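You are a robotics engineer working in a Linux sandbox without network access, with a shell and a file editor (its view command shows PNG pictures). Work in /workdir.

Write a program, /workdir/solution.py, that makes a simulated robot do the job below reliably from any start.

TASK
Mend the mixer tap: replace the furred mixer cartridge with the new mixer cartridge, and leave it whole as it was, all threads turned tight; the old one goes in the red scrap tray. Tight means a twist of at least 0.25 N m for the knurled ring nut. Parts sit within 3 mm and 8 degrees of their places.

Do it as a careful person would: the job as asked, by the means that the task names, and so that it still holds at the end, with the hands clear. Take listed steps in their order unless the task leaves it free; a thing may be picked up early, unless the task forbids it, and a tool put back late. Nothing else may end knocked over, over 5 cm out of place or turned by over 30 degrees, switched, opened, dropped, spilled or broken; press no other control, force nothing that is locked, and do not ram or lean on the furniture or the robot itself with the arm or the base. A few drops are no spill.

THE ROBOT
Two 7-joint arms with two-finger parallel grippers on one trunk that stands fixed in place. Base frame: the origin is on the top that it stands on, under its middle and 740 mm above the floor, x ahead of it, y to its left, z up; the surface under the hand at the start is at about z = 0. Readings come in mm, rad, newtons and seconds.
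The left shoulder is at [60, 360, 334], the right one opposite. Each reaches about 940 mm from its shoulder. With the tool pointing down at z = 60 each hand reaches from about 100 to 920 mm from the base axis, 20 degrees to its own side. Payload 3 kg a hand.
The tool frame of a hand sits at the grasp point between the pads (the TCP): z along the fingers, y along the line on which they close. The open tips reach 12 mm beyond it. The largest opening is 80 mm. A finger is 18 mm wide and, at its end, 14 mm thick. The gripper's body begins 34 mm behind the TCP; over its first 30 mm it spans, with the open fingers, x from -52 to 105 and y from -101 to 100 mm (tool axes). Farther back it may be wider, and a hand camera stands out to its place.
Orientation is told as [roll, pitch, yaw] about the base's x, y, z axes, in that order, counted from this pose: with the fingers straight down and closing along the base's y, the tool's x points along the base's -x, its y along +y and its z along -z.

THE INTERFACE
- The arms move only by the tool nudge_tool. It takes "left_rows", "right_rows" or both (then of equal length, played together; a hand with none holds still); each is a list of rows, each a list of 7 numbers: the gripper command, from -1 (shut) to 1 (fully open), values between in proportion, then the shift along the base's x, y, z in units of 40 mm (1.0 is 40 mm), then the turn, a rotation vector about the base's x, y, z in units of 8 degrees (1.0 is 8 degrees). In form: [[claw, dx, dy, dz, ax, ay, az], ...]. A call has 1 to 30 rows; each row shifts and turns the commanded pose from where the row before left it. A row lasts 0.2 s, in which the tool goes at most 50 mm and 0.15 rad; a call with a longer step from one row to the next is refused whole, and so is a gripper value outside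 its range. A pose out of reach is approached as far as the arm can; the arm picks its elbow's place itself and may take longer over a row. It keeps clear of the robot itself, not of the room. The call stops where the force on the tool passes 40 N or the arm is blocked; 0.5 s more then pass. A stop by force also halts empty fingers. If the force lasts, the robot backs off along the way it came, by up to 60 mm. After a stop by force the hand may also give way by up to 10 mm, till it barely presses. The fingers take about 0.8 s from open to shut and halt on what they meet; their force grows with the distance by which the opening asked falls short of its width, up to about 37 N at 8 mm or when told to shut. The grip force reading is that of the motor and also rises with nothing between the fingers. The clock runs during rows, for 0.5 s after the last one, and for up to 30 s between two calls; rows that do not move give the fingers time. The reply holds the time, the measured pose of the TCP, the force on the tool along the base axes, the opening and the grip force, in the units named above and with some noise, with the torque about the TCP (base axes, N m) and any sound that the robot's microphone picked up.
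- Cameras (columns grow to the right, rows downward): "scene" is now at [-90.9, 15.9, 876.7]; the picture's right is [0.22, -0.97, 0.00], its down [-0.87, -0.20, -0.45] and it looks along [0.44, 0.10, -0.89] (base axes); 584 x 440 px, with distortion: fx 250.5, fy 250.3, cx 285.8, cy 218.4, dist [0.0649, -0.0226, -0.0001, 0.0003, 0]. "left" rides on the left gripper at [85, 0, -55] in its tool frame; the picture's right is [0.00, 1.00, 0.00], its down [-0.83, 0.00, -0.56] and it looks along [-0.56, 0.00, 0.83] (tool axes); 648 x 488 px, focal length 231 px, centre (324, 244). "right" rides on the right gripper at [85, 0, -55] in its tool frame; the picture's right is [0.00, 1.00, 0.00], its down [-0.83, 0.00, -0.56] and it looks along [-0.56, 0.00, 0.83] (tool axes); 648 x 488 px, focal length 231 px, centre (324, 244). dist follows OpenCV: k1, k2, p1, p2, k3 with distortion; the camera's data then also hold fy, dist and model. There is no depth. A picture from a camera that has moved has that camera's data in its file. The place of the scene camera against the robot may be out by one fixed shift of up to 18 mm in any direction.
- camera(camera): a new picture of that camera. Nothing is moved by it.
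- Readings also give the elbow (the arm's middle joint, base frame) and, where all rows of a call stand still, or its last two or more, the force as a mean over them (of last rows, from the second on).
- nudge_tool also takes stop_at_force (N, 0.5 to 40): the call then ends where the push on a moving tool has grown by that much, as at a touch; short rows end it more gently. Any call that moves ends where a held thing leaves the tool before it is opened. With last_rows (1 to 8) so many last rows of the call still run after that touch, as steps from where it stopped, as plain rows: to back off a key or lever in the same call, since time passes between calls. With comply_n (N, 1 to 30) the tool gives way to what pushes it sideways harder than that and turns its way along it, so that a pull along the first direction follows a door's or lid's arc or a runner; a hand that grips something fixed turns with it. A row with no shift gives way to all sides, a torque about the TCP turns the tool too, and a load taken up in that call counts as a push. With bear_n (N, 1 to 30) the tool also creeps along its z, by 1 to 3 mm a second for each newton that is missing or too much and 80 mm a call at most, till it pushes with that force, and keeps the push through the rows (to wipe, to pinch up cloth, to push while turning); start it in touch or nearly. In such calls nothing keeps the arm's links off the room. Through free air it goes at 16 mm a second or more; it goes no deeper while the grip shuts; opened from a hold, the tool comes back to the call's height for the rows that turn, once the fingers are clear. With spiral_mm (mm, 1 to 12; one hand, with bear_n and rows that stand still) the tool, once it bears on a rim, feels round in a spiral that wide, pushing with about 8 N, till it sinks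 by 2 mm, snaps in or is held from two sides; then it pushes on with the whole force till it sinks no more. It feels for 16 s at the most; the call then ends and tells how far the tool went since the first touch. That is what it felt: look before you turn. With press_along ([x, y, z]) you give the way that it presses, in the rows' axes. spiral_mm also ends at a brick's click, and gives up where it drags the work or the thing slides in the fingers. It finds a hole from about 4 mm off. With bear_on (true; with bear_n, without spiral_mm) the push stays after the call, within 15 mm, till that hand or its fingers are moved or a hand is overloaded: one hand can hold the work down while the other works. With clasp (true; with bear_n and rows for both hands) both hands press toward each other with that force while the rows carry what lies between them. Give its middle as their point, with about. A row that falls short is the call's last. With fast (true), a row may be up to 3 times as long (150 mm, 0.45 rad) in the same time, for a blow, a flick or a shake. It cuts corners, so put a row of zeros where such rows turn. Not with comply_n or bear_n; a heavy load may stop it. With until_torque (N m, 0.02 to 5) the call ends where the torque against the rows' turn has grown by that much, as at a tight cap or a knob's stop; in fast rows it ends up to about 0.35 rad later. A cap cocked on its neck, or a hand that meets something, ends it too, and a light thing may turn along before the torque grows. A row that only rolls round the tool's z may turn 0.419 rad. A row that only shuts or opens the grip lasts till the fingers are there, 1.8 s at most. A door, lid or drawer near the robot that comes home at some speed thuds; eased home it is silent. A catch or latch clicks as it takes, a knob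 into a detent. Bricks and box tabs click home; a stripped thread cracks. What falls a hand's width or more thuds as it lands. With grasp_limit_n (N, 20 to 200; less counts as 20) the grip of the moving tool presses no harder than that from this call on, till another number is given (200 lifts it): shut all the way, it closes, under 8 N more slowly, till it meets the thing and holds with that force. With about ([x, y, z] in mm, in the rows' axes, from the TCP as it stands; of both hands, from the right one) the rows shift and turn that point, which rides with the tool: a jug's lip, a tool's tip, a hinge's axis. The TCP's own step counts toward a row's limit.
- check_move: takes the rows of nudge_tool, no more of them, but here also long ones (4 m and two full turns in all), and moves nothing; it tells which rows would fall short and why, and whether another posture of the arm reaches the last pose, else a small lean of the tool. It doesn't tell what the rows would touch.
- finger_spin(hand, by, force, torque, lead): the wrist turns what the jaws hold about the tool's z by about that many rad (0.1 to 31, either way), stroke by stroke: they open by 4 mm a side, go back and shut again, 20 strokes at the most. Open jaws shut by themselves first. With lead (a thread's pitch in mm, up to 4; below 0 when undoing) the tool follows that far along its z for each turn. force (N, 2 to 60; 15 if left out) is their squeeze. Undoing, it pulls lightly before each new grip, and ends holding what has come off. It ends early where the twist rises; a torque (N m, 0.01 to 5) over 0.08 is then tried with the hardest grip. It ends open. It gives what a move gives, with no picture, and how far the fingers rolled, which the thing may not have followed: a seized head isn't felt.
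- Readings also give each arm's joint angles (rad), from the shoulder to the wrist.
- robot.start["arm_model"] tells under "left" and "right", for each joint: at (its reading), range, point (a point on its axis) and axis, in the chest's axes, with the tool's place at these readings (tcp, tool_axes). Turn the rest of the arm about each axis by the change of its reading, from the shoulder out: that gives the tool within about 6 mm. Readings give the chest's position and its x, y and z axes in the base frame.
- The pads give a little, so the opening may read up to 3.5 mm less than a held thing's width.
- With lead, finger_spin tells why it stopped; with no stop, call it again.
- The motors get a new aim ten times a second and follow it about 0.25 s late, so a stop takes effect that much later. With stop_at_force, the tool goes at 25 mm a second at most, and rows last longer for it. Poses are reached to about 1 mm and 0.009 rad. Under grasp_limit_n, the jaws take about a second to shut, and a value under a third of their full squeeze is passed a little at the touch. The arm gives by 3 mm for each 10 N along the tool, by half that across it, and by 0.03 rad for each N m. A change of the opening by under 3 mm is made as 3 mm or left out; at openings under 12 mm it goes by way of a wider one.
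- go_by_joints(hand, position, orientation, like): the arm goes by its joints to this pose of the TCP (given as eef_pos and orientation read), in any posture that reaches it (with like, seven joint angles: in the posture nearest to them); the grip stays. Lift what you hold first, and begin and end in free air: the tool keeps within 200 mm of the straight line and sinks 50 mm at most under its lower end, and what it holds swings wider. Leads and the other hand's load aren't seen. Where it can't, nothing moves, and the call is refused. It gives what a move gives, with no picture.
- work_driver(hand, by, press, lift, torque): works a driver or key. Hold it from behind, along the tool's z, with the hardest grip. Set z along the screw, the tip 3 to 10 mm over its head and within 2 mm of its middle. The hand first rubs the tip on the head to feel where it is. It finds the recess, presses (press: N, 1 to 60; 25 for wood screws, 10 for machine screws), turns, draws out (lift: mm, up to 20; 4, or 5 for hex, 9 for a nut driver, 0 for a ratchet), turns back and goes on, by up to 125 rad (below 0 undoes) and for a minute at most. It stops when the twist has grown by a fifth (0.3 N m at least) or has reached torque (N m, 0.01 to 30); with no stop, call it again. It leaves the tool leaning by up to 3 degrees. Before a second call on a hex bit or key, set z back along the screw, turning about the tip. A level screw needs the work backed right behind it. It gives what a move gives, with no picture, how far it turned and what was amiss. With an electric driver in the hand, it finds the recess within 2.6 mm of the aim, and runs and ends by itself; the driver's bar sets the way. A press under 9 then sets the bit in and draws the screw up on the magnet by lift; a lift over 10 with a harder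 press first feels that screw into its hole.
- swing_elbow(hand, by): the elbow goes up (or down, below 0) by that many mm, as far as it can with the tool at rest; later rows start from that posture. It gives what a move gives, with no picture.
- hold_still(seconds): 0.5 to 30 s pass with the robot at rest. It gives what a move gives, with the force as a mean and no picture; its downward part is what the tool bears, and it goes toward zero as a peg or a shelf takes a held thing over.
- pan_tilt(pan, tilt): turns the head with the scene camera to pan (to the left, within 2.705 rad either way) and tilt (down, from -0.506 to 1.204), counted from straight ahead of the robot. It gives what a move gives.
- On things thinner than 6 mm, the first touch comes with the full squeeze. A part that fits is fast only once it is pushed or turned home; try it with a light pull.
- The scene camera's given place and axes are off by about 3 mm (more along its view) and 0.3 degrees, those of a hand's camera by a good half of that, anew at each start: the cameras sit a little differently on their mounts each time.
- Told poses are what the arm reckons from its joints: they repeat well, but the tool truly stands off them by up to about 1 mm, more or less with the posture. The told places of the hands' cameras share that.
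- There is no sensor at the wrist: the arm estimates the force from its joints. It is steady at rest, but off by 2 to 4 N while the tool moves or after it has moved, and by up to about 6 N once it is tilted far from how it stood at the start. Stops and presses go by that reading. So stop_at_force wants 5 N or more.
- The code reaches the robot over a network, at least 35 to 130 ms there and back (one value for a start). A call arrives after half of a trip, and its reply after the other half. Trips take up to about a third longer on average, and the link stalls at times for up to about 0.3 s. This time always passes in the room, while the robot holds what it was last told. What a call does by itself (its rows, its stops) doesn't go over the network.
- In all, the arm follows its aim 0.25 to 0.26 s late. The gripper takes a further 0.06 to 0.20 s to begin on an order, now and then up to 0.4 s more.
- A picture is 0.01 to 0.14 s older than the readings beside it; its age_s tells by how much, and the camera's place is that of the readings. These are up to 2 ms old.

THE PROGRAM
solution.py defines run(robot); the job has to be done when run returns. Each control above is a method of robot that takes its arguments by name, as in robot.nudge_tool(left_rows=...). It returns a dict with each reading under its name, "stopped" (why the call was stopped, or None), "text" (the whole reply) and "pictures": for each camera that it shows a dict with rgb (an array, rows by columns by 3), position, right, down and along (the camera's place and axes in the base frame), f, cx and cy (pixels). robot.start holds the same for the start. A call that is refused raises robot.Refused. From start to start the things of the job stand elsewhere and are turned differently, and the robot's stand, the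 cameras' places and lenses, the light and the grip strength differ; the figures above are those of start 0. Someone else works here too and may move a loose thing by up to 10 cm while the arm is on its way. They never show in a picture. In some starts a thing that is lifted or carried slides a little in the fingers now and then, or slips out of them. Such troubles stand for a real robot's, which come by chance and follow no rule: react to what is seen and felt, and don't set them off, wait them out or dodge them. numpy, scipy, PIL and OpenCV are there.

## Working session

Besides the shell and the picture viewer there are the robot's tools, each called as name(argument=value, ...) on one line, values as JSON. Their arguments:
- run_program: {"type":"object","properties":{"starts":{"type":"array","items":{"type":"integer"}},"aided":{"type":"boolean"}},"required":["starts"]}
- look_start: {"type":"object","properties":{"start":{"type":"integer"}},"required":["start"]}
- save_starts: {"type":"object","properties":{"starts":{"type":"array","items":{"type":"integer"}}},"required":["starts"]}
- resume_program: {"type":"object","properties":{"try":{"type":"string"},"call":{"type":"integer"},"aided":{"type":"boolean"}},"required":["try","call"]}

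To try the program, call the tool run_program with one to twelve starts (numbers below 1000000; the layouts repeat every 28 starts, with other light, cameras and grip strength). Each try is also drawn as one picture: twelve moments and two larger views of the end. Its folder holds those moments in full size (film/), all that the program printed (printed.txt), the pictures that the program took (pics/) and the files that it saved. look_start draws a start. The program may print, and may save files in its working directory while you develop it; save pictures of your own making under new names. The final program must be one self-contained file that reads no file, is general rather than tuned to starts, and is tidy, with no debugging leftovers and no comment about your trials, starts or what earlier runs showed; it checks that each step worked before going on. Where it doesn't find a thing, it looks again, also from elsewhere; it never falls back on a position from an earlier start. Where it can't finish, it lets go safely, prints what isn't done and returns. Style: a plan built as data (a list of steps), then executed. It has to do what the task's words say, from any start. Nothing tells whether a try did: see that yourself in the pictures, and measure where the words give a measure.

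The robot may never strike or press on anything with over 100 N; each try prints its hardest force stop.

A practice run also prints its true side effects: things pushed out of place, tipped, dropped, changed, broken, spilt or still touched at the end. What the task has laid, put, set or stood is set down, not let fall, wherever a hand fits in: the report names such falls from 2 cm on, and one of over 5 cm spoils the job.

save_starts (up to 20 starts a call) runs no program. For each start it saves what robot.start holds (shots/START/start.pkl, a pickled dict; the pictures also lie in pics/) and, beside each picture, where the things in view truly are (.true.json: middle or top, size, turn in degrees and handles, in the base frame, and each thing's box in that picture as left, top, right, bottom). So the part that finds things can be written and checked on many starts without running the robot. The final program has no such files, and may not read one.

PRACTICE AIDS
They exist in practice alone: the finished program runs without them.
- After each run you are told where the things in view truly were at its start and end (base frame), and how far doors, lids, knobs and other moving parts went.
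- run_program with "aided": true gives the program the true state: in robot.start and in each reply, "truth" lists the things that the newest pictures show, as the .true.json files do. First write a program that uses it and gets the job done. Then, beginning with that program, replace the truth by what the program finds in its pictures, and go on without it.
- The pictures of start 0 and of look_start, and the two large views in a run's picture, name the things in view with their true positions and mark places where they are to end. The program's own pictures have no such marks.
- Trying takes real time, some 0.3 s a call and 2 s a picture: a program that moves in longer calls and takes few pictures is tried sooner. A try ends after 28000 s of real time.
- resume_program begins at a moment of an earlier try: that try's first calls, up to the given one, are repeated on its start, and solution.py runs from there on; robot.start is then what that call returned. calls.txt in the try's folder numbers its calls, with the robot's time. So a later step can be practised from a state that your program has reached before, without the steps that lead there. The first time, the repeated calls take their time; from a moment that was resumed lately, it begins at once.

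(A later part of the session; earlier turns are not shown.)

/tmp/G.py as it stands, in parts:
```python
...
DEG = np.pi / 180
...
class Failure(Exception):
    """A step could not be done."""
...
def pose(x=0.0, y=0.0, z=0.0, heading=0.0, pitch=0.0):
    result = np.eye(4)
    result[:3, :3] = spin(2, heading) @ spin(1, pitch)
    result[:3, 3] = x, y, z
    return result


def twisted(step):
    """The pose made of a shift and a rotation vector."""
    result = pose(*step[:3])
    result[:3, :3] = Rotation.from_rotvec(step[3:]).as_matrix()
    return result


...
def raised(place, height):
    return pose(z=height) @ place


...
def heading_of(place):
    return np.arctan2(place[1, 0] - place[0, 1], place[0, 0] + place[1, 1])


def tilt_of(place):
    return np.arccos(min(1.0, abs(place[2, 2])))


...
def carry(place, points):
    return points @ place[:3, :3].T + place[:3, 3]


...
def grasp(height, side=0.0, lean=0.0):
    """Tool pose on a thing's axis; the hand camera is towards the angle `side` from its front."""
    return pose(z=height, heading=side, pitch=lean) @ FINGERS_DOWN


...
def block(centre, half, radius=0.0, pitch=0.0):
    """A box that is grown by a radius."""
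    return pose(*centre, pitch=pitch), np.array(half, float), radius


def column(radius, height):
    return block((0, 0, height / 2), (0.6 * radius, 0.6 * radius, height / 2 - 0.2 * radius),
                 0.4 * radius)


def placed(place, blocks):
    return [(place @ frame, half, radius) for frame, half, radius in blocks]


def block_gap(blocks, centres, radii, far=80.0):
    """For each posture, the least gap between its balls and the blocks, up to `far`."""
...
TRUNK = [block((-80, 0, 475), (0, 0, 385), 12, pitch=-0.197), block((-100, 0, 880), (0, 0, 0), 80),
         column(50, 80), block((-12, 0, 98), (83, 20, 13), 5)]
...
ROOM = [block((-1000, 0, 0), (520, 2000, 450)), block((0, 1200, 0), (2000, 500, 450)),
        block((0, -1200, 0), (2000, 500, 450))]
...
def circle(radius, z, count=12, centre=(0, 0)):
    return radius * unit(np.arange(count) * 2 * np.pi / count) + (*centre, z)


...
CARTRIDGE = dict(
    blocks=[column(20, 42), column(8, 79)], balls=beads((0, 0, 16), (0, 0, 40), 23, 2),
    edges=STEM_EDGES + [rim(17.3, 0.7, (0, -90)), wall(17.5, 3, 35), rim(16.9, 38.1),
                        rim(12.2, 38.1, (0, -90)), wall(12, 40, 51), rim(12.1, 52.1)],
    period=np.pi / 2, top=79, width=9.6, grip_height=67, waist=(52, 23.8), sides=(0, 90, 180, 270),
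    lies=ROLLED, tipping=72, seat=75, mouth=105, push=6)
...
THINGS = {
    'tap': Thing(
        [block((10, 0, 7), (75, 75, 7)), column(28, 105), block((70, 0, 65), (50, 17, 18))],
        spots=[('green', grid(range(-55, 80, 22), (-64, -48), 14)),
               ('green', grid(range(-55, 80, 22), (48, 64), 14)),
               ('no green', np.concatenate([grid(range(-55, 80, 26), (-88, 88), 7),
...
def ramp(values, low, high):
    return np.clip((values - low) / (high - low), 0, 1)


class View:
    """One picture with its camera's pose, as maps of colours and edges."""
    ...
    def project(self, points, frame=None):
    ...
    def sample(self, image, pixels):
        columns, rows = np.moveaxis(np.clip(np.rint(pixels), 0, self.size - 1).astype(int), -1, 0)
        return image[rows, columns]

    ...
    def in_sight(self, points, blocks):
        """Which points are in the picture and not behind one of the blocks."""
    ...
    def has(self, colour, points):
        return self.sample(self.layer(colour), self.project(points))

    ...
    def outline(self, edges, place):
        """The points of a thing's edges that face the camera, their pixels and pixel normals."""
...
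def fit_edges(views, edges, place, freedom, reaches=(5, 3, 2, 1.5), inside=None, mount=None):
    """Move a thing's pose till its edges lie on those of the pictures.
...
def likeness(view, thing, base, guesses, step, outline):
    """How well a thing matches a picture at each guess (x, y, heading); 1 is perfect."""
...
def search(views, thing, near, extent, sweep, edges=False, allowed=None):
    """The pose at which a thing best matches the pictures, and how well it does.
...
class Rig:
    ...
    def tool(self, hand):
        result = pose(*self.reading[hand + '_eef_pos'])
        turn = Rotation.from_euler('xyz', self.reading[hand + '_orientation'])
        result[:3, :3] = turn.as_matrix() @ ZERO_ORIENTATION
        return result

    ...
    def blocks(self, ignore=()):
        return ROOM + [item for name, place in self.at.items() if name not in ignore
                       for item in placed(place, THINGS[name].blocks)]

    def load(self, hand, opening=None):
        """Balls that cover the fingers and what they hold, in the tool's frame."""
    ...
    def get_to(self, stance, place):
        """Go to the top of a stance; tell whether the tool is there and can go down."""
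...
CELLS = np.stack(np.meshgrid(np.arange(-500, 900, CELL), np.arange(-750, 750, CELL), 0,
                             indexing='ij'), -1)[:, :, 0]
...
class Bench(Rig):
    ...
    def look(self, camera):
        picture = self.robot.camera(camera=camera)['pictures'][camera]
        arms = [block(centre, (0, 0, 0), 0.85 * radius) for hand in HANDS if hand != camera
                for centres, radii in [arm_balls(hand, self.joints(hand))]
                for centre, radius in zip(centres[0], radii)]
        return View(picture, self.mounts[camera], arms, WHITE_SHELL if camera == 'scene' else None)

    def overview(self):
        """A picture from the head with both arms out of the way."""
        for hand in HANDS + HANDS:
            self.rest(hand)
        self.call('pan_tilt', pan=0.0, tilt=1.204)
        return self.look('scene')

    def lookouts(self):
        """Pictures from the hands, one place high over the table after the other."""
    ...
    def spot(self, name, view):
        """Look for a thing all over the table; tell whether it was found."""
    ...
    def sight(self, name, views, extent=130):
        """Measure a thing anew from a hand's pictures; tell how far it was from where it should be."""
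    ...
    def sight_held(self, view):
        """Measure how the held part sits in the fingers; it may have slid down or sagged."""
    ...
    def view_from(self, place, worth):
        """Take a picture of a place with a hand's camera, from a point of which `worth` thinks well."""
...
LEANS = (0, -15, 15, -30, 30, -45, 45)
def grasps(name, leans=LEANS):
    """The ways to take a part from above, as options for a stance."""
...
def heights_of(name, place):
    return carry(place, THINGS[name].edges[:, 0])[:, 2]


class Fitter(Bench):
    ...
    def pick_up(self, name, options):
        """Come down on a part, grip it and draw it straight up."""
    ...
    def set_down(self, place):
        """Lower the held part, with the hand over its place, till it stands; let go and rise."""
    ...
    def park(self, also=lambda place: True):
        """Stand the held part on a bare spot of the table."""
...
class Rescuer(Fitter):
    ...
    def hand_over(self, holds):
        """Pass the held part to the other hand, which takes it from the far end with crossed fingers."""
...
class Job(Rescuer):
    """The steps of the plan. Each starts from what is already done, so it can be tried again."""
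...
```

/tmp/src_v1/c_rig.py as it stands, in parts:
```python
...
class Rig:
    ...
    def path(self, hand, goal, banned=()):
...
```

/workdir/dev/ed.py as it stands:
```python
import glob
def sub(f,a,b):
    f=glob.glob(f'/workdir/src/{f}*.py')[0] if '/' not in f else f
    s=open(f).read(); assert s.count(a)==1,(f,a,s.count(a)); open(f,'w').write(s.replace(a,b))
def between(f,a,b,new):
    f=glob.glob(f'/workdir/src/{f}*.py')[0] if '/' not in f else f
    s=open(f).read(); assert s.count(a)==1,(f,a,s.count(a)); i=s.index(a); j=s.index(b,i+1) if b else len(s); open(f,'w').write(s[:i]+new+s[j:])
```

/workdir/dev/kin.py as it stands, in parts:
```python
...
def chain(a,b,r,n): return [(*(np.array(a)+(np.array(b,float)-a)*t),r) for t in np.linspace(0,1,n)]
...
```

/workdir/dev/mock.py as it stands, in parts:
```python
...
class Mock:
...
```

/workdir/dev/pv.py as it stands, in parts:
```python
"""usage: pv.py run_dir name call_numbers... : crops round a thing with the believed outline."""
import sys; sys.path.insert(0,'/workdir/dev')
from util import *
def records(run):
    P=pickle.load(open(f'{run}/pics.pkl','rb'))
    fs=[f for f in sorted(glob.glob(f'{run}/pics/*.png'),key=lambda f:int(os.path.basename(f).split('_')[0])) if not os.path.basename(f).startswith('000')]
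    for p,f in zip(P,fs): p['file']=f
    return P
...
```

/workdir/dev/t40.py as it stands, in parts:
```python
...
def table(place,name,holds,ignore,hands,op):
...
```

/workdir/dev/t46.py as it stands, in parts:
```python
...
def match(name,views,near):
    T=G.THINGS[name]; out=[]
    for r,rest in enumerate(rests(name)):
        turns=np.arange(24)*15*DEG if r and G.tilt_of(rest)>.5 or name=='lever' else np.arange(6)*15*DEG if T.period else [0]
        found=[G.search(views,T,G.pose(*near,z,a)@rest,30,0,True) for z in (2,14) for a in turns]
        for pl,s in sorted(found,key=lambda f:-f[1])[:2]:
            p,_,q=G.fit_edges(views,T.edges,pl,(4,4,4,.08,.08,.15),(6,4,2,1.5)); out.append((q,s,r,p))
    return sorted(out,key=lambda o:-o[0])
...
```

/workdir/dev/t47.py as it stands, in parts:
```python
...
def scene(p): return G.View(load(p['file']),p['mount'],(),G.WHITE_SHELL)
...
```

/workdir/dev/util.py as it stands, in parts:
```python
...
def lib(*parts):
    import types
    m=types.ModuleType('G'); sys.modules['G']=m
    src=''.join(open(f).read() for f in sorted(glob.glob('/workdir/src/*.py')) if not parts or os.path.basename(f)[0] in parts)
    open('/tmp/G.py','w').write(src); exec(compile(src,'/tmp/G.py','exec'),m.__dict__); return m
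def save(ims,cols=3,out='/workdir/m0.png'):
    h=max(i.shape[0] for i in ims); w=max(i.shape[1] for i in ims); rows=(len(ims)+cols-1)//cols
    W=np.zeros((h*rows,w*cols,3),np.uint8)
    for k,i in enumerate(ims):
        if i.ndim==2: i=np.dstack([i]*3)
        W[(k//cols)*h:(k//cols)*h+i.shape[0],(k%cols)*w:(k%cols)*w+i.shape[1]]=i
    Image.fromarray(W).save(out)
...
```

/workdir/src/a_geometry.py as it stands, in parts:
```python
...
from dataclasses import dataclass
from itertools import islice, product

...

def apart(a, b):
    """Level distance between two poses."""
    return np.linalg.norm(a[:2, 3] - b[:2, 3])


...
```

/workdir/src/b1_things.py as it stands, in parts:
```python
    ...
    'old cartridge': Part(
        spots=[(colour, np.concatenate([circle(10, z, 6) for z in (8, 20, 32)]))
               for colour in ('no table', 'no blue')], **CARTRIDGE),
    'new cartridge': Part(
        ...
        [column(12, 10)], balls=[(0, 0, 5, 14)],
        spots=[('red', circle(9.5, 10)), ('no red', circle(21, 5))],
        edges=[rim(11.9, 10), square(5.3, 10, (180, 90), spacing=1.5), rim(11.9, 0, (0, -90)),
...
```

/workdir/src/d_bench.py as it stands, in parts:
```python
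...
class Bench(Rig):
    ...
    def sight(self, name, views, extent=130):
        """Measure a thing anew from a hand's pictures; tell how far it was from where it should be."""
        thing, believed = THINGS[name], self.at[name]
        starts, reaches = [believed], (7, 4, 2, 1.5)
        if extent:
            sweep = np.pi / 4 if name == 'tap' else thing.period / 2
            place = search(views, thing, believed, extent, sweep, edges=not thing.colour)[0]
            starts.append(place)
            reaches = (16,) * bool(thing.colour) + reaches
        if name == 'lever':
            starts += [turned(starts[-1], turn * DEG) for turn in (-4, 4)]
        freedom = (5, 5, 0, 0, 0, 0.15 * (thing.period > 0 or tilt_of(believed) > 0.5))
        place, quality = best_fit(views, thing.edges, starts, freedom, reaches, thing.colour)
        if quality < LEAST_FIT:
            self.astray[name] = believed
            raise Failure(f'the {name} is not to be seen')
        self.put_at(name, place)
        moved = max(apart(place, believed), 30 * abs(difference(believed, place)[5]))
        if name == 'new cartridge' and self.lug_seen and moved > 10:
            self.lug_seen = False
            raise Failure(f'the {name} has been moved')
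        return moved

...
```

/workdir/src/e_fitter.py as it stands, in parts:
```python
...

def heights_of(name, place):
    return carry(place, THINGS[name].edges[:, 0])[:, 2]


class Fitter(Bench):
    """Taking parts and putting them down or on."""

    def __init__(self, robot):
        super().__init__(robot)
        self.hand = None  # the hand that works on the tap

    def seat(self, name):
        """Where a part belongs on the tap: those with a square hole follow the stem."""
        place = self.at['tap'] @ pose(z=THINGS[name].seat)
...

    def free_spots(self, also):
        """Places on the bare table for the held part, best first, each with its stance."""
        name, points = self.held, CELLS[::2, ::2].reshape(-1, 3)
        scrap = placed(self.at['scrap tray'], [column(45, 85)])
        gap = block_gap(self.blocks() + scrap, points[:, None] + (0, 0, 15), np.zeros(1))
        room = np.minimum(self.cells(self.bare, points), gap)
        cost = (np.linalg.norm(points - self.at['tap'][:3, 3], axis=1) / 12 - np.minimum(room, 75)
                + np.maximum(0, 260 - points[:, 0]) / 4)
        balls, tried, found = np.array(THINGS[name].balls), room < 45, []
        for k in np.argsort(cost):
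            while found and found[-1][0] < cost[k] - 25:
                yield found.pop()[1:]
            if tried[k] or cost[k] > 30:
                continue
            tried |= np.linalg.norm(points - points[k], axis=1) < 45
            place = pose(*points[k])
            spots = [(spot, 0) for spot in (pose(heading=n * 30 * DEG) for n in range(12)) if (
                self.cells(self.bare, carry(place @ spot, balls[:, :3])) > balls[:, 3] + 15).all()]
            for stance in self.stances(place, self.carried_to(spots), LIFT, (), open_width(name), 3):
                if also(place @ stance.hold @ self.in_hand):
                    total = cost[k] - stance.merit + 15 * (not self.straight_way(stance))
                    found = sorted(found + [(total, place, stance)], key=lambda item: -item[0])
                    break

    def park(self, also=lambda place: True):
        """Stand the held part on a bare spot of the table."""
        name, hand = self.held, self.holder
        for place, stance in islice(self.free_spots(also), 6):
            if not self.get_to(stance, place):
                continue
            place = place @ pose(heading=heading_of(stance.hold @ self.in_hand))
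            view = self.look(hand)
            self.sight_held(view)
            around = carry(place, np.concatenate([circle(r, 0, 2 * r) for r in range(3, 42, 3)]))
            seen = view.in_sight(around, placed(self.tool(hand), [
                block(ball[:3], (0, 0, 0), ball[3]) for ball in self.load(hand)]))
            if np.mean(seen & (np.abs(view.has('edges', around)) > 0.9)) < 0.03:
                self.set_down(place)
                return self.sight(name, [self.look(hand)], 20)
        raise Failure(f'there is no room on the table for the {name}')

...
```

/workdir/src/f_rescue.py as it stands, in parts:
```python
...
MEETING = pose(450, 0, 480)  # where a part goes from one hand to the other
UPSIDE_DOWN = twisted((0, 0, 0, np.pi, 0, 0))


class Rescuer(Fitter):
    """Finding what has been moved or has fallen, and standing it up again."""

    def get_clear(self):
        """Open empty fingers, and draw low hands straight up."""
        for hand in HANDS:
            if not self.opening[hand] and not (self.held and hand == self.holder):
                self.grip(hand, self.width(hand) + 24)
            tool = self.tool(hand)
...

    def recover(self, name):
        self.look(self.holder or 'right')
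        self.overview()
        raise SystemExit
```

View /workdir/start0/pics/000_scene.png

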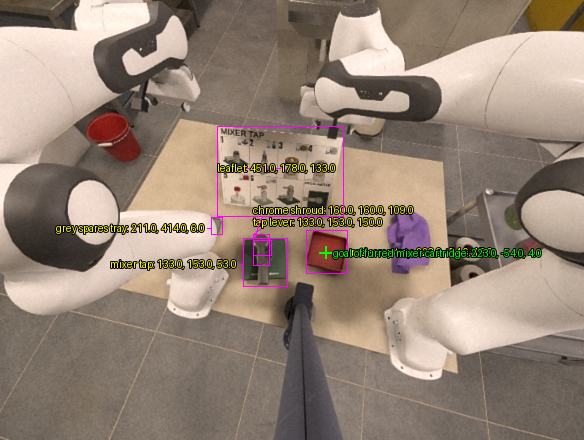

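```bash
cd /workdir; cp -r src /tmp/src_v3; cat > /tmp/e1.py <<'EOF'
import sys; sys.path.insert(0,'/workdir/dev')
from ed import *
# --- parking in any attitude
sub('e_','''def heights_of(name, place):
    return carry(place, THINGS[name].edges[:, 0])[:, 2]
''','''def heights_of(name, place):
    return carry(place, THINGS[name].edges[:, 0])[:, 2]


def grounded(name, place):
    """A part's pose shifted so that it touches the table, with its middle over the origin."""
    middle = carry(place, np.array([0, 0, THINGS[name].top / 2]))
    return pose(*-middle[:2], -heights_of(name, place).min()) @ place


def overturned(name):
    return pose(z=THINGS[name].top) @ twisted((0, 0, 0, np.pi, 0, 0))
''')
sub('e_','''    def free_spots(self, also):
''','''    def attitude(self):
        """How the held part can be put down: on the end that is away from the hand.

        Where the hand would have to lie too flat for that, the part is left to tip on to that end.
        """
        end = overturned(self.held) if self.in_hand[2, 2] > 0.1 else np.eye(4)
        wrist = end[:3, :3] @ -self.in_hand[2, :3]
        excess = np.arccos(min(1.0, wrist[2])) - THINGS[self.held].tipping * DEG
        if excess < 0:
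            return end
        axis = np.cross(wrist, (0, 0, 1)) / np.linalg.norm(wrist[:2])
        return raised(grounded(self.held, twisted((0, 0, 0, *excess * axis)) @ end), 4)

    def free_spots(self, also):
''')
sub('e_','''            spots = [(spot, 0) for spot in (pose(heading=n * 30 * DEG) for n in range(12)) if (
''','''            spots = [(spot, 0) for spot in turns if (
''')
sub('e_','''        for k in np.argsort(cost):
            while found''','''        turns = [pose(heading=n * 30 * DEG) @ self.attitude() for n in range(12)]
        for k in np.argsort(cost):
            while found''')
between('e_','''        for place, stance in islice(self.free_spots(also), 6):''','''        raise Failure(f'there is no room on''','''        for spot, stance in islice(self.free_spots(also), 6):
            if not self.get_to(stance, spot):
                continue
            place, view = self.aim @ self.in_hand, self.look(hand)
            self.sight_held(view)
            around = carry(spot, np.concatenate([circle(r, 0, 2 * r) for r in range(3, 42, 3)]))
            seen = view.in_sight(around, placed(self.tool(hand), [
                block(ball[:3], (0, 0, 0), ball[3]) for ball in self.load(hand)]))
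            if np.mean(seen & (np.abs(view.has('edges', around)) > 0.9)) < 0.03:
                self.set_down(place)
                self.astray[name] = place
                if stands(place):
                    self.sight(name, [self.look(hand)], 20)
                    del self.astray[name]
                return
''')
sub('a_','''def apart(a, b):''','''def stands(place):
    return place[2, 2] > np.cos(7 * DEG)


def apart(a, b):''')
sub('d_','''        if extent:
            sweep''','''        if extent and stands(believed):
            sweep''')
sub('d_','''            self.astray[name] = believed
            raise Failure(f'the {name} is not to be seen')
        self.put_at''','''            if extent:
                self.astray[name] = believed
            raise Failure(f'the {name} is not to be seen')
        self.put_at''')
sub('d_','''(thing.period > 0 or tilt_of(believed) > 0.5)''','''(thing.period > 0 or not stands(believed))''')
between('f_','UPSIDE_DOWN =','class Rescuer','''SURE_MATCH, LEAST_MATCH = 1.3, 0.9


def rests(name):
    """The ways in which a part can lie on the table; each is a list of poses, turned all round."""
    part = THINGS[name]
    for roll, pitch in ((0, 0), *part.lies):
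        place = grounded(name, pose(pitch=pitch * DEG) @ twisted((0, 0, 0, roll * DEG, 0, 0)))
        count = 24 if name == 'lever' or abs(roll) == 90 else 6 if part.period else 1
        yield [pose(heading=k * 15 * DEG) @ place for k in range(count)]


def fallen_grasps(name, place):
    """The ways to take a part as it lies, as options for a stance."""
    part, flip = THINGS[name], overturned(name)
    if place[2, 2] > 0.7:
        return grasps(name)
    if place[2, 2] < -0.7:
        height, sides = (25, (90, 270)) if name == 'lever' else (part.grip_height, part.sides)
        return [(hand, flip @ grasp(height, side * DEG, lean * DEG), -abs(lean))
                for hand in HANDS for side in sides for lean in LEANS[:5]]
    # On its side it is taken across its waist, the hand leaning to the end that is to come on top.
    end, leans = (flip, (70, 80)) if name == 'lever' else (np.eye(4), (55, 70, 80, 90))
    waist, up = carry(end, np.array([0, 0, part.waist[0]]))[2], (place @ end)[2]
    return [(hand, end @ grasp(waist, np.arctan2(-up[1], -up[0]), -lean * DEG) @ pose(z=-5), -abs(lean - 70))
            for hand in HANDS for lean in leans]


''')
between('f_','''    def recover(self, name):''',None,'''    def match(self, name, views, near, extent):
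        """The pose in which a part best fits the pictures round a place or on the tap, and how well."""
        part, lost, fits = THINGS[name], self.astray[name], []
        groups = [([pose(*near[:2, 3], z) @ rest for rest in turns for z in (2, 14)], extent)
                  for turns in rests(name)]
        if apart(near, self.at['tap']) < 60:
            groups.append(([pose(*self.at['tap'][:2, 3], z, heading_of(lost))
                            for z in np.arange(part.seat, part.mouth + 5, 4)], 0))
        for guesses, reach in groups:
            found = [search(views, part, guess, reach, 0, True) for guess in guesses]
            for guess, score in sorted(found, key=lambda item: -item[1])[:2]:
                place, _, quality = fit_edges(views, part.edges, guess, (4, 4, 4, 0.08, 0.08, 0.15), (6, 4, 2, 1.5))
                middle = carry(place, np.array([[[0, 0, part.top / 2]]]))
                taken = reach and block_gap(self.blocks(), middle, np.zeros(1))[0] < 0
                fits.append((place, 0 if taken else score + quality))
        return max(fits, key=lambda item: item[1])

    def examine(self, name, near):
        """Look for a part round a place from up to three sides; return its pose and how well it fits."""
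        views, fit = [], (near, 0)
        while len(views) < 3:
            eyes = [view.frame[:3, 3] - near[:3, 3] for view in views]
            try:
                views.append(self.view_from(near, lambda eye: 1 + min(
                    [np.linalg.norm(eye - other) for other in eyes] + [200]) / 3))
            except Failure:
                break
            fit = self.match(name, views, near, 30 if eyes else 60)
            if fit[1] < LEAST_MATCH - 0.15:
                break
            near = pose(*carry(fit[0], np.array([0, 0, THINGS[name].top / 2]))[:2], fit[0][2, 3] // 70 * 70)
        return fit

    def suspects(self, lost):
        """Where a part may lie: where it was lost, where the head sees a change, where it cannot see."""
        yield pose(*lost[:2, 3], 70 * (apart(lost, self.at['tap']) < 60))
        view, points = self.overview(), CELLS[self.table_top > 0] + (0, 0, 12)
        change = np.abs(cv2.GaussianBlur(view.light - self.scene[0].light, (0, 0), 1.2)).max(-1)
        change = view.sample(change, view.project(points))
        covers = self.blocks(('scrap tray', 'tap'))[len(ROOM):] + placed(
            self.at['tap'], [column(28, 165), block((70, 0, 110), (50, 17, 60))])
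        open_to_view = view.in_sight(points, view.arms + covers + TRUNK[:1])
        worth = np.where(open_to_view, 2 * ramp(change, 0.1, 0.35), 0.8)
        worth -= np.linalg.norm(points[:, :2] - lost[:2, 3], axis=1) / 400
        worth[block_gap(self.blocks() + TRUNK, points[:, None] + (0, 0, 8), np.zeros(1)) < 5] = 0
        while worth.max() > 0:
            point = points[worth.argmax()]
            worth[np.linalg.norm(points - point, axis=1) < 60] = 0
            yield pose(*point[:2])

    def locate(self, name):
        """Find a part that has gone astray."""
        self.at.pop(name, None)
        self.mounted = [other for other in self.mounted if other != name]
        best = None, LEAST_MATCH
        for near in islice(self.suspects(self.astray[name]), 12):
            best = max(best, self.examine(name, near), key=lambda item: item[1])
            if best[1] > SURE_MATCH:
                break
        if best[0] is None:
            raise Failure(f'the {name} is not to be found')
        place = best[0] @ overturned(name) if name == 'ring' and best[0][2, 2] < 0 else best[0]
        self.at[name] = self.astray[name] = place
        self.mounted += [name] * bool(place[2, 3] > 70)
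        self.lug_seen &= name != 'new cartridge' or name in self.mounted

    def recover(self, name):
        """Find a thing again; a fallen part is stood on the table."""
        if not isinstance(THINGS[name], Part):
            if not any(self.spot(name, view) for view in chain([self.overview()], self.lookouts())):
                raise Failure(f'the {name} is not to be found')
            del self.astray[name]
        for _ in range(4):
            if name not in self.astray:
                return
            self.locate(name)
            place = self.at[name]
            if name in self.mounted or stands(place) and place[2, 3] < 2.5:
                self.at[name] = place if name in self.mounted else pose(*place[:2, 3], 0, heading_of(place))
                del self.astray[name]
                return
            self.pick_up(name, fallen_grasps(name, place))
            if self.in_hand[2, 2] > 0.7:
                self.hand_over([hold for _, hold, _ in grasps(name, LEANS[:1])])
            self.park()
        raise Failure(f'the {name} does not come to stand')
''')
sub('a_','from itertools import islice','from itertools import chain, islice')
EOF
python3 /tmp/e1.py; cat > dev/t49.py <<'EOF'
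import sys,time; sys.path.insert(0,'dev')
from pv import *
from mock import Mock
from multiprocessing import Pool
G=lib(); DEG=G.DEG
def one(a):
    k,i=a; run=f'runs/033_start{k}'; P={p['n']:p for p in records(run)}; d=pickle.load(open(run+'/drops.pkl','rb'))[i]
    if len(d['close'])<2 or d['truth']['centre'][2]<0: return ''
    views=[G.View(load(P[n]['file']),P[n]['mount']) for n in d['close']]; t=time.time(); name=d['name']; c=np.array(d['truth']['centre'])
    job=G.Job(Mock(G,0)); job.at={n:p for n,p in P[d['close'][0]]['at'].items() if n in ('tap','scrap tray','leaflet')}
    job.astray={n:d['lost'] for n in G.THINGS}
    mid=np.array([28.,0,18]) if name=='lever' else np.array([0,0,G.THINGS[name].top/2])
    near=G.pose(*(c[:2]+(8,-9)))
    p1,s1=job.match(name,views[:1],near,60); t1=time.time()-t
    near=G.pose(*G.carry(p1,np.array([0,0,G.THINGS[name].top/2]))[:2])
    p,s=job.match(name,views,near,30)
    out=f'{k} {name[:6]:6} t{d["truth"]["tilt"]:<4} {t1:.0f}s {time.time()-t:.0f}s one {s1:.2f} {np.linalg.norm(G.carry(p1,mid)-c):.0f} three {s:.2f} err {(G.carry(p,mid)-c).round()} tilt {np.degrees(np.arccos(p[2,2])):.0f} |'
    if os.environ.get('NEG'):
      for n in ('lever','ring','shroud','nut','old cartridge'):
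        if n!=name:
            p1,s1=job.match(n,views[:1],G.pose(*c[:2]),60); s=0
            if s1>.75: s=job.match(n,views,G.pose(*G.carry(p1,np.array([0,0,G.THINGS[n].top/2]))[:2]),30)[1]
            out+=f' {n[:3]} {s1:.2f}/{s:.2f}'
    return out
if __name__=='__main__':
    J=[(k,i) for k in (8,10,14,22,25,11) for i in range(len(pickle.load(open(f'runs/033_start{k}/drops.pkl','rb'))))]
    for l in Pool(2).imap(one,J):
        if l: print(l,flush=True)
EOF
export OMP_NUM_THREADS=1 OPENBLAS_NUM_THREADS=1; time NEG=1 python3 dev/t49.py
```

```text
8 lever  t0    6s 15s one 1.72 5 three 1.59 err [ 0.  0. -1.] tilt 1 | rin 1.41/1.09 shr 1.31/0.60 nut 1.12/0.66 old 1.12/0.75
8 ring   t0    5s 14s one 1.43 54 three 0.93 err [  2. -49.   4.] tilt 83 | lev 1.48/0.96 shr 1.63/0.77 nut 1.10/0.60 old 1.25/0.94
8 shroud t180  3s 7s one 1.72 2 three 1.35 err [-0.  0. -0.] tilt 178 | lev 1.34/0.81 rin 1.04/0.78 nut 0.98/0.38 old 1.28/0.93
8 nut    t0    3s 8s one 1.91 4 three 1.87 err [-0.  0. -0.] tilt 1 | lev 1.52/0.95 rin 1.29/0.80 shr 1.39/0.68 old 1.33/0.85
8 old ca t91   6s 16s one 1.45 5 three 1.11 err [-0. -0.  1.] tilt 90 | lev 1.40/0.93 rin 1.39/0.90 shr 1.06/0.65 nut 0.99/0.44
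10 lever  t90   6s 16s one 1.43 3 three 1.16 err [ 1.  1. -0.] tilt 91 | rin 1.27/0.90 shr 1.26/0.73 nut 1.03/0.62 old 1.24/0.84
10 ring   t0    6s 16s one 2.14 1 three 2.06 err [ 1.  1. -0.] tilt 0 | lev 0.98/0.81 shr 1.06/0.66 nut 0.70/0.00 old 1.05/0.84
10 shroud t0    2s 6s one 2.18 1 three 1.94 err [ 1.  0. -1.] tilt 0 | lev 1.19/0.83 rin 2.11/1.81 nut 0.86/0.71 old 1.19/0.98
10 nut    t19   3s 8s one 2.04 2 three 1.86 err [ 0. -0. -0.] tilt 19 | lev 1.66/1.29 rin 1.84/1.95 shr 1.20/0.89 old 1.19/0.94
10 old ca t90   6s 17s one 1.16 6 three 1.04 err [-2.  3.  1.] tilt 91 | lev 1.05/0.90 rin 1.55/1.08 shr 1.02/0.81 nut 0.75/0.72
10 new ca t90   6s 16s one 1.90 1 three 1.59 err [-0. -0.  1.] tilt 90 | lev 1.41/0.94 rin 2.12/1.85 shr 2.08/1.78 nut 1.46/1.86 old 1.19/1.04
14 lever  t165  6s 13s one 1.57 45 three 1.55 err [-0.  1. -0.] tilt 166 | rin 1.36/0.76 shr 1.30/0.84 nut 1.35/1.12 old 1.30/0.86
14 ring   t180  6s 14s one 2.11 3 three 2.08 err [-0.  1. -1.] tilt 0 | lev 1.55/1.56 shr 1.40/0.80 nut 1.01/1.13 old 1.39/1.06
14 shroud t0    1s 4s one 2.17 4 three 1.91 err [-0.  0. -1.] tilt 0 | lev 1.37/0.84 rin 1.34/0.88 nut 0.85/0.57 old 1.11/0.88
14 nut    t180  2s 5s one 1.83 4 three 1.46 err [-2.  0. -2.] tilt 176 | lev 1.43/1.06 rin 1.62/1.08 shr 1.64/0.81 old 1.24/0.97
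14 old ca t90   6s 16s one 1.36 82 three 0.79 err [57. 53. 13.] tilt 97 | lev 1.37/0.79 rin 1.49/1.10 shr 1.78/1.69 nut 0.91/1.47
14 new ca t64   10s 23s one 1.43 13 three 1.03 err [-3. -4. -1.] tilt 83 | lev 1.40/1.17 rin 1.87/1.41 shr 1.51/1.07 nut 1.70/1.55 old 1.51/1.06
22 ring   t180  8s 17s one 2.12 2 three 1.74 err [-0. -1. -0.] tilt 2 | lev 1.27/0.88 shr 1.46/0.64 nut 0.84/0.56 old 1.19/0.87
Still running in the background as job /tmp/bash_jobs.1000/6136b8da3950 (pid 7820).
```

```bash
tail -n 13 /tmp/bash_jobs.1000/6136b8da3950/stdout; cd /workdir; cat > dev/t50.py <<'EOF'
import sys,time; sys.path.insert(0,'dev')
from pv import *
G=lib(); ims=[]
for a in sys.argv[1:]:
    k,name=a.split(':'); run=f'runs/033_start{k}'; P={p['n']:p for p in records(run)}
    d=[d for d in pickle.load(open(run+'/drops.pkl','rb')) if d['name'].startswith(name)][0]; c=np.array(d['truth']['centre'])
    for n in (d['close']*3)[:3]:
        D=load(P[n]['file']); v=G.View(D,P[n]['mount']); h=70
        o=np.clip(v.project(c[None])[0].astype(int),h,v.size-h)-h
        ims.append(cv2.resize(D['rgb'][o[1]:o[1]+2*h,o[0]:o[0]+2*h],None,fx=1.6,fy=1.6,interpolation=cv2.INTER_CUBIC)[::-1,::-1])
save(ims,6)
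EOF
python3 dev/t50.py 8:ring 8:old 10:old 14:old 14:new 10:lever 8:shr 14:nut
```

```text
22 shroud t180  2s 5s one 2.01 2 three 1.39 err [2. 0. 0.] tilt 177 | lev 1.01/0.65 rin 1.19/0.78 nut 1.06/0.73 old 1.13/0.87
22 nut    t0    3s 7s one 2.17 3 three 2.06 err [ 0. -0. -0.] tilt 0 | lev 1.26/0.83 rin 1.03/0.89 shr 1.07/0.83 old 1.03/0.73
22 old ca t0    5s 12s one 1.64 2 three 1.23 err [-1.  1. -0.] tilt 1 | lev 1.22/0.83 rin 1.01/0.80 shr 1.27/0.87 nut 0.84/0.64
22 new ca t0    4s 12s one 1.64 2 three 1.16 err [-0.  3. -2.] tilt 2 | lev 1.22/0.88 rin 1.16/0.76 shr 1.46/0.81 nut 0.95/0.60 old 1.60/1.11
25 lever  t176  5s 12s one 1.60 3 three 1.63 err [-1.  0.  0.] tilt 176 | rin 1.38/1.07 shr 1.48/0.68 nut 1.18/1.16 old 1.12/0.87
25 ring   t180  5s 12s one 2.14 3 three 2.10 err [-0.  0. -0.] tilt 1 | lev 0.89/0.76 shr 0.82/0.63 nut 0.62/0.00 old 0.91/0.86
25 shroud t136  2s 5s one 1.43 17 three 1.02 err [ -7.  -2. -13.] tilt 179 | lev 1.32/0.89 rin 1.59/1.01 nut 0.91/0.68 old 1.25/0.90
25 nut    t180  2s 7s one 1.87 6 three 1.71 err [-1. -0. -1.] tilt 179 | lev 1.66/1.59 rin 1.38/1.01 shr 1.13/1.04 old 1.21/0.83
25 old ca t90   7s 22s one 1.22 46 three 1.07 err [-2. -2.  3.] tilt 87 | lev 1.71/1.53 rin 1.53/1.21 shr 1.58/1.75 nut 1.15/1.03
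25 new ca t91   7s 17s one 1.51 1 three 1.42 err [-0.  0. -1.] tilt 91 | lev 1.07/0.88 rin 1.82/1.92 shr 1.31/0.85 nut 0.77/0.67 old 1.03/0.80
11 lever  t176  4s 11s one 1.71 3 three 1.15 err [29. 30. -4.] tilt 176 | rin 1.47/1.06 shr 1.40/0.66 nut 1.19/0.90 old 1.21/0.86
11 ring   t180  5s 12s one 2.16 1 three 2.00 err [ 0.  1. -1.] tilt 1 | lev 1.41/1.40 shr 1.05/0.94 nut 0.75/0.00 old 1.17/0.89
11 new ca t83   5s 13s one 1.38 1 three 1.30 err [0. 0. 1.] tilt 82 | lev 1.23/0.80 rin 1.33/0.69 shr 1.44/0.74 nut 0.95/0.58 old 1.16/0.80
```

View /workdir/m0.png

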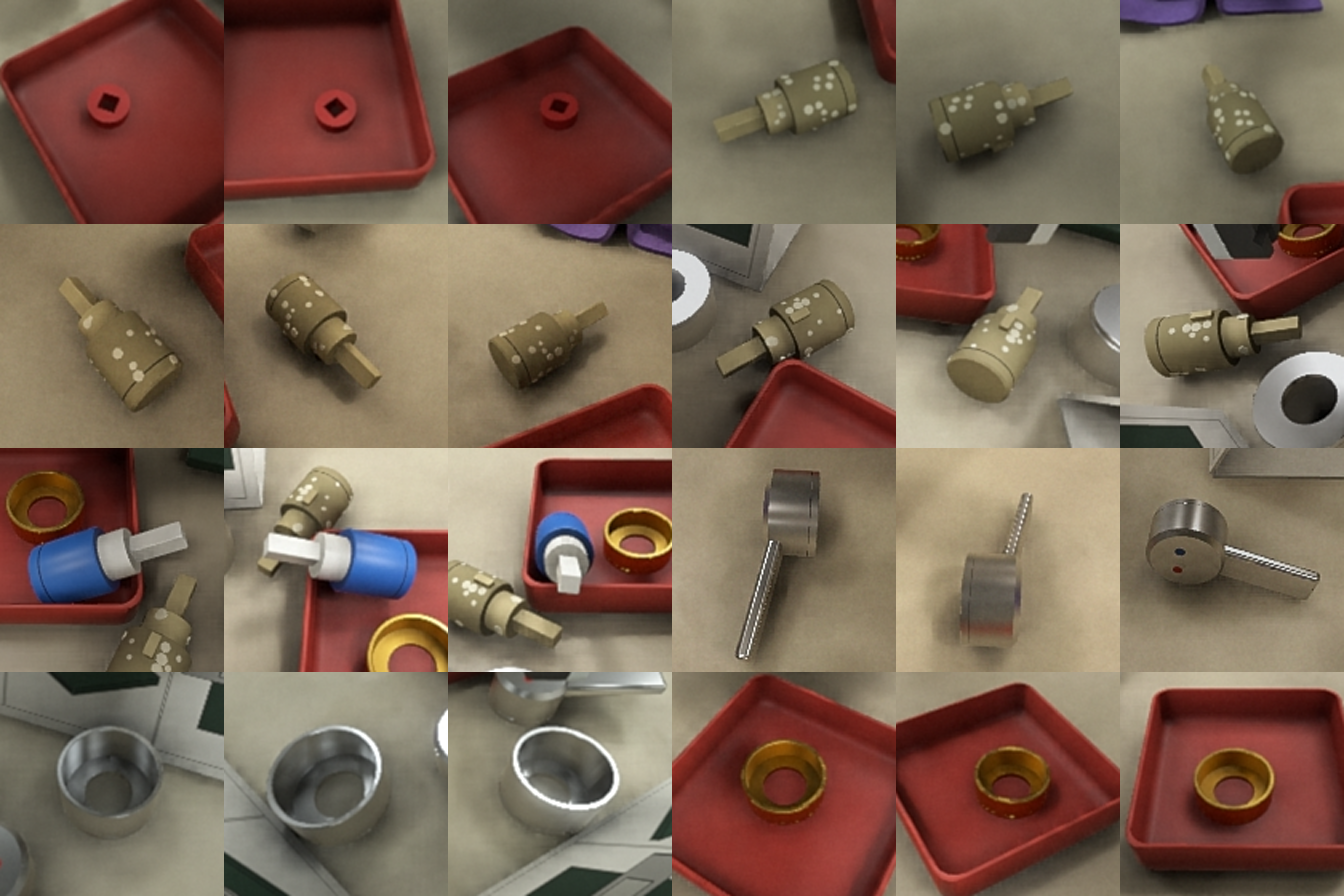

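```bash
cd /workdir; cat > /tmp/e1.py <<'EOF'
import sys; sys.path.insert(0,'/workdir/dev')
from ed import *
sub('b1','''        spots=[(colour, np.concatenate([circle(10, z, 6) for z in (8, 20, 32)]))
               for colour in ('no table', 'no blue')], **CARTRIDGE),''','''        spots=[('no blue', np.concatenate([circle(10, z, 6) for z in (8, 20, 32)]))], **CARTRIDGE),''')
sub('b1','''spots=[('red', circle(9.5, 10)), ('no red', circle(21, 5))],''','''spots=[('red', circle(9.5, 10))],''')
sub('f_','''            for guess, score in sorted(found, key=lambda item: -item[1])[:2]:
''','''            for guess, _ in sorted(found, key=lambda item: -item[1])[:3]:
''')
sub('f_','''                fits.append((place, 0 if taken else score + quality))''','''                score = np.mean([likeness(view, part, place, np.zeros((1, 3)), 1, view.outline(part.edges, place)[0])
                                 for view in views])
                fits.append((place, 0 if taken else score + quality, score, quality))''')
EOF
python3 /tmp/e1.py; cat > dev/t49.py <<'EOF'
import sys,time,warnings; sys.path.insert(0,'dev'); warnings.simplefilter('ignore')
from pv import *
from mock import Mock
from multiprocessing import Pool
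G=lib(); DEG=G.DEG
def one(a):
    k,i=a; run=f'runs/033_start{k}'; P={p['n']:p for p in records(run)}; d=pickle.load(open(run+'/drops.pkl','rb'))[i]
    if len(d['close'])<2 or d['truth']['centre'][2]<0: return ''
    views=[G.View(load(P[n]['file']),P[n]['mount']) for n in d['close']]; t=time.time(); name=d['name']; c=np.array(d['truth']['centre'])
    job=G.Job(Mock(G,0)); job.at={n:p for n,p in P[d['close'][0]]['at'].items() if n!=name}
    job.astray={n:d['lost'] for n in G.THINGS}
    mid=np.array([28.,0,18]) if name=='lever' else np.array([0,0,G.THINGS[name].top/2])
    near=G.pose(*(c[:2]+(8,-9)))
    p1,s1,*_=job.match(name,views[:2],near,50); t1=time.time()-t
    near=G.pose(*G.carry(p1,np.array([0,0,G.THINGS[name].top/2]))[:2])
    p,s,ss,q=job.match(name,views,near,20)
    out=f'{k} {name[:6]:6} t{d["truth"]["tilt"]:<4} {time.time()-t:.0f}s two {s1:.2f} {np.linalg.norm(G.carry(p1,mid)-c):.0f} three s{ss:.2f} q{q:.2f} err {(G.carry(p,mid)-c).round()} tilt {np.degrees(np.arccos(p[2,2])):.0f} |'
    if os.environ.get('NEG'):
        rng=np.random.default_rng(k*10+i); job.at[name]=p
        for n in rng.choice([n for n in ('lever','ring','shroud','nut','old cartridge') if n!=name],2,replace=False):
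            r=job.match(n,views,G.pose(*(c[:2]+rng.normal(0,40,2))),40)
            out+=f' {n[:3]} s{r[2]:.2f} q{r[3]:.2f}'
    return out
if __name__=='__main__':
    J=[(k,i) for k in (8,10,14,22,25,11) for i in range(len(pickle.load(open(f'runs/033_start{k}/drops.pkl','rb'))))]
    for l in Pool(2).imap(one,J):
        if l: print(l,flush=True)
EOF
export OMP_NUM_THREADS=1 OPENBLAS_NUM_THREADS=1; time NEG=1 timeout 570 python3 dev/t49.py
```

```text
8 lever  t0    25s two 1.65 1 three s1.02 q0.68 err [ 0.  0. -1.] tilt 1 | old s0.39 q0.24 nut s0.31 q0.27
8 ring   t0    20s two 1.93 2 three s1.03 q0.68 err [-0. -1. -1.] tilt 4 | shr s0.37 q0.15 lev s0.67 q0.26
8 shroud t180  8s two 1.57 1 three s0.93 q0.51 err [ 0.  0. -1.] tilt 179 | nut s0.37 q0.39 old s0.43 q0.21
8 nut    t0    8s two 1.88 1 three s1.16 q0.72 err [-0.  0. -0.] tilt 1 | shr s0.41 q0.26 rin s0.26 q0.44
8 old ca t91   18s two 1.37 1 three s0.76 q0.58 err [-0.  0.  1.] tilt 91 | shr s0.51 q0.22 rin s0.24 q0.28
10 lever  t90   19s two 1.21 1 three s0.54 q0.64 err [ 1.  1. -0.] tilt 91 | old s0.31 q0.18 nut s0.25 q0.37
10 ring   t0    17s two 2.20 1 three s1.20 q0.98 err [ 1.  1. -0.] tilt 0 | lev s0.51 q0.25 old s0.47 q0.26
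10 shroud t0    8s two 2.09 1 three s1.21 q0.87 err [ 1.  0. -1.] tilt 0 | rin s0.25 q0.38 lev s0.59 q0.28
10 nut    t19   9s two 2.05 0 three s1.16 q0.92 err [ 0. -0. -0.] tilt 19 | old s0.35 q0.26 rin s0.32 q0.48
10 old ca t90   21s two 1.26 5 three s0.67 q0.44 err [-0.  3.  1.] tilt 91 | nut s0.31 q0.38 shr s0.45 q0.33
10 new ca t90   24s two 1.87 1 three s0.97 q0.78 err [-0. -0.  1.] tilt 90 | rin s0.26 q0.68 nut s0.50 q0.34
14 lever  t165  22s two 1.85 1 three s0.97 q0.82 err [-0.  1. -0.] tilt 166 | shr s0.32 q0.18 nut s0.29 q0.37
14 ring   t180  17s two 2.20 1 three s1.21 q0.98 err [-0.  1. -1.] tilt 0 | shr s0.55 q0.37 nut s0.32 q0.35
14 shroud t0    8s two 2.08 1 three s1.17 q0.84 err [-0.  0. -1.] tilt 0 | lev s0.54 q0.29 old s0.38 q0.19
14 nut    t180  9s two 1.53 3 three s0.93 q0.52 err [-2.  0. -2.] tilt 176 | shr s0.54 q0.39 rin s0.53 q0.33
14 old ca t90   20s two 1.54 1 three s0.91 q0.74 err [-0.  0. -2.] tilt 90 | nut s0.29 q0.34 lev s0.60 q0.36
14 new ca t64   26s two 1.03 51 three s0.61 q0.32 err [-28. -33.  -3.] tilt 97 | nut s0.49 q0.30 shr s0.67 q0.44
22 ring   t180  20s two 1.74 2 three s1.10 q0.72 err [-0. -1. -0.] tilt 2 | old s0.43 q0.36 shr s0.41 q0.21
22 shroud t180  11s two 1.45 2 three s0.91 q0.45 err [2. 0. 0.] tilt 178 | old s0.31 q0.16 rin s0.21 q0.36
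22 nut    t0    9s two 2.09 1 three s1.15 q0.92 err [ 0. -0. -0.] tilt 1 | rin s0.30 q0.48 old s0.42 q0.17
22 old ca t0    25s two 1.06 1 three s0.72 q0.52 err [-1.  1.  0.] tilt 1 | shr s0.55 q0.23 nut s0.33 q0.39
22 new ca t0    24s two 1.25 3 three s0.76 q0.45 err [-0.  3. -1.] tilt 1 | nut s0.31 q0.30 old s0.43 q0.24
25 lever  t176  23s two 1.61 1 three s0.92 q0.71 err [-1.  0.  0.] tilt 175 | shr s0.33 q0.12 rin s0.25 q0.48
25 ring   t180  19s two 2.21 1 three s1.21 q0.97 err [-0.  0. -0.] tilt 1 | lev s0.51 q0.32 nut s0.28 q0.30
25 shroud t136  7s two 1.08 20 three s0.58 q0.35 err [ -7.  -3. -15.] tilt 7 | nut s0.26 q0.25 old s0.43 q0.26
25 nut    t180  8s two 1.76 1 three s1.11 q0.62 err [-0. -0. -0.] tilt 180 | old s0.48 q0.26 rin s0.80 q0.45
25 old ca t90   19s two 1.64 2 three s0.82 q0.64 err [-0.  0.  1.] tilt 91 | lev s0.46 q0.18 rin s0.57 q0.36
25 new ca t91   23s two 1.56 1 three s0.89 q0.65 err [-0.  0. -1.] tilt 91 | lev s0.46 q0.23 old s0.41 q0.21
11 lever  t176  22s two 1.35 15 three s0.82 q0.49 err [29. 30. -4.] tilt 176 | shr s0.35 q0.16 old s0.42 q0.28
11 ring   t180  20s two 2.11 1 three s1.19 q0.92 err [ 0.  1. -1.] tilt 1 | shr s0.36 q0.18 lev s0.86 q0.63
11 new ca t83   25s two 1.61 1 three s0.80 q0.65 err [0. 0. 1.] tilt 82 | nut s0.26 q0.29 shr s0.33 q0.25
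real	9m3.564s
user	16m53.003s
sys	0m3.174s
```

```bash
cd /workdir; python3 dev/t50.py 11:lever 25:shr 22:old 11:new
```

```text
(no output)
```

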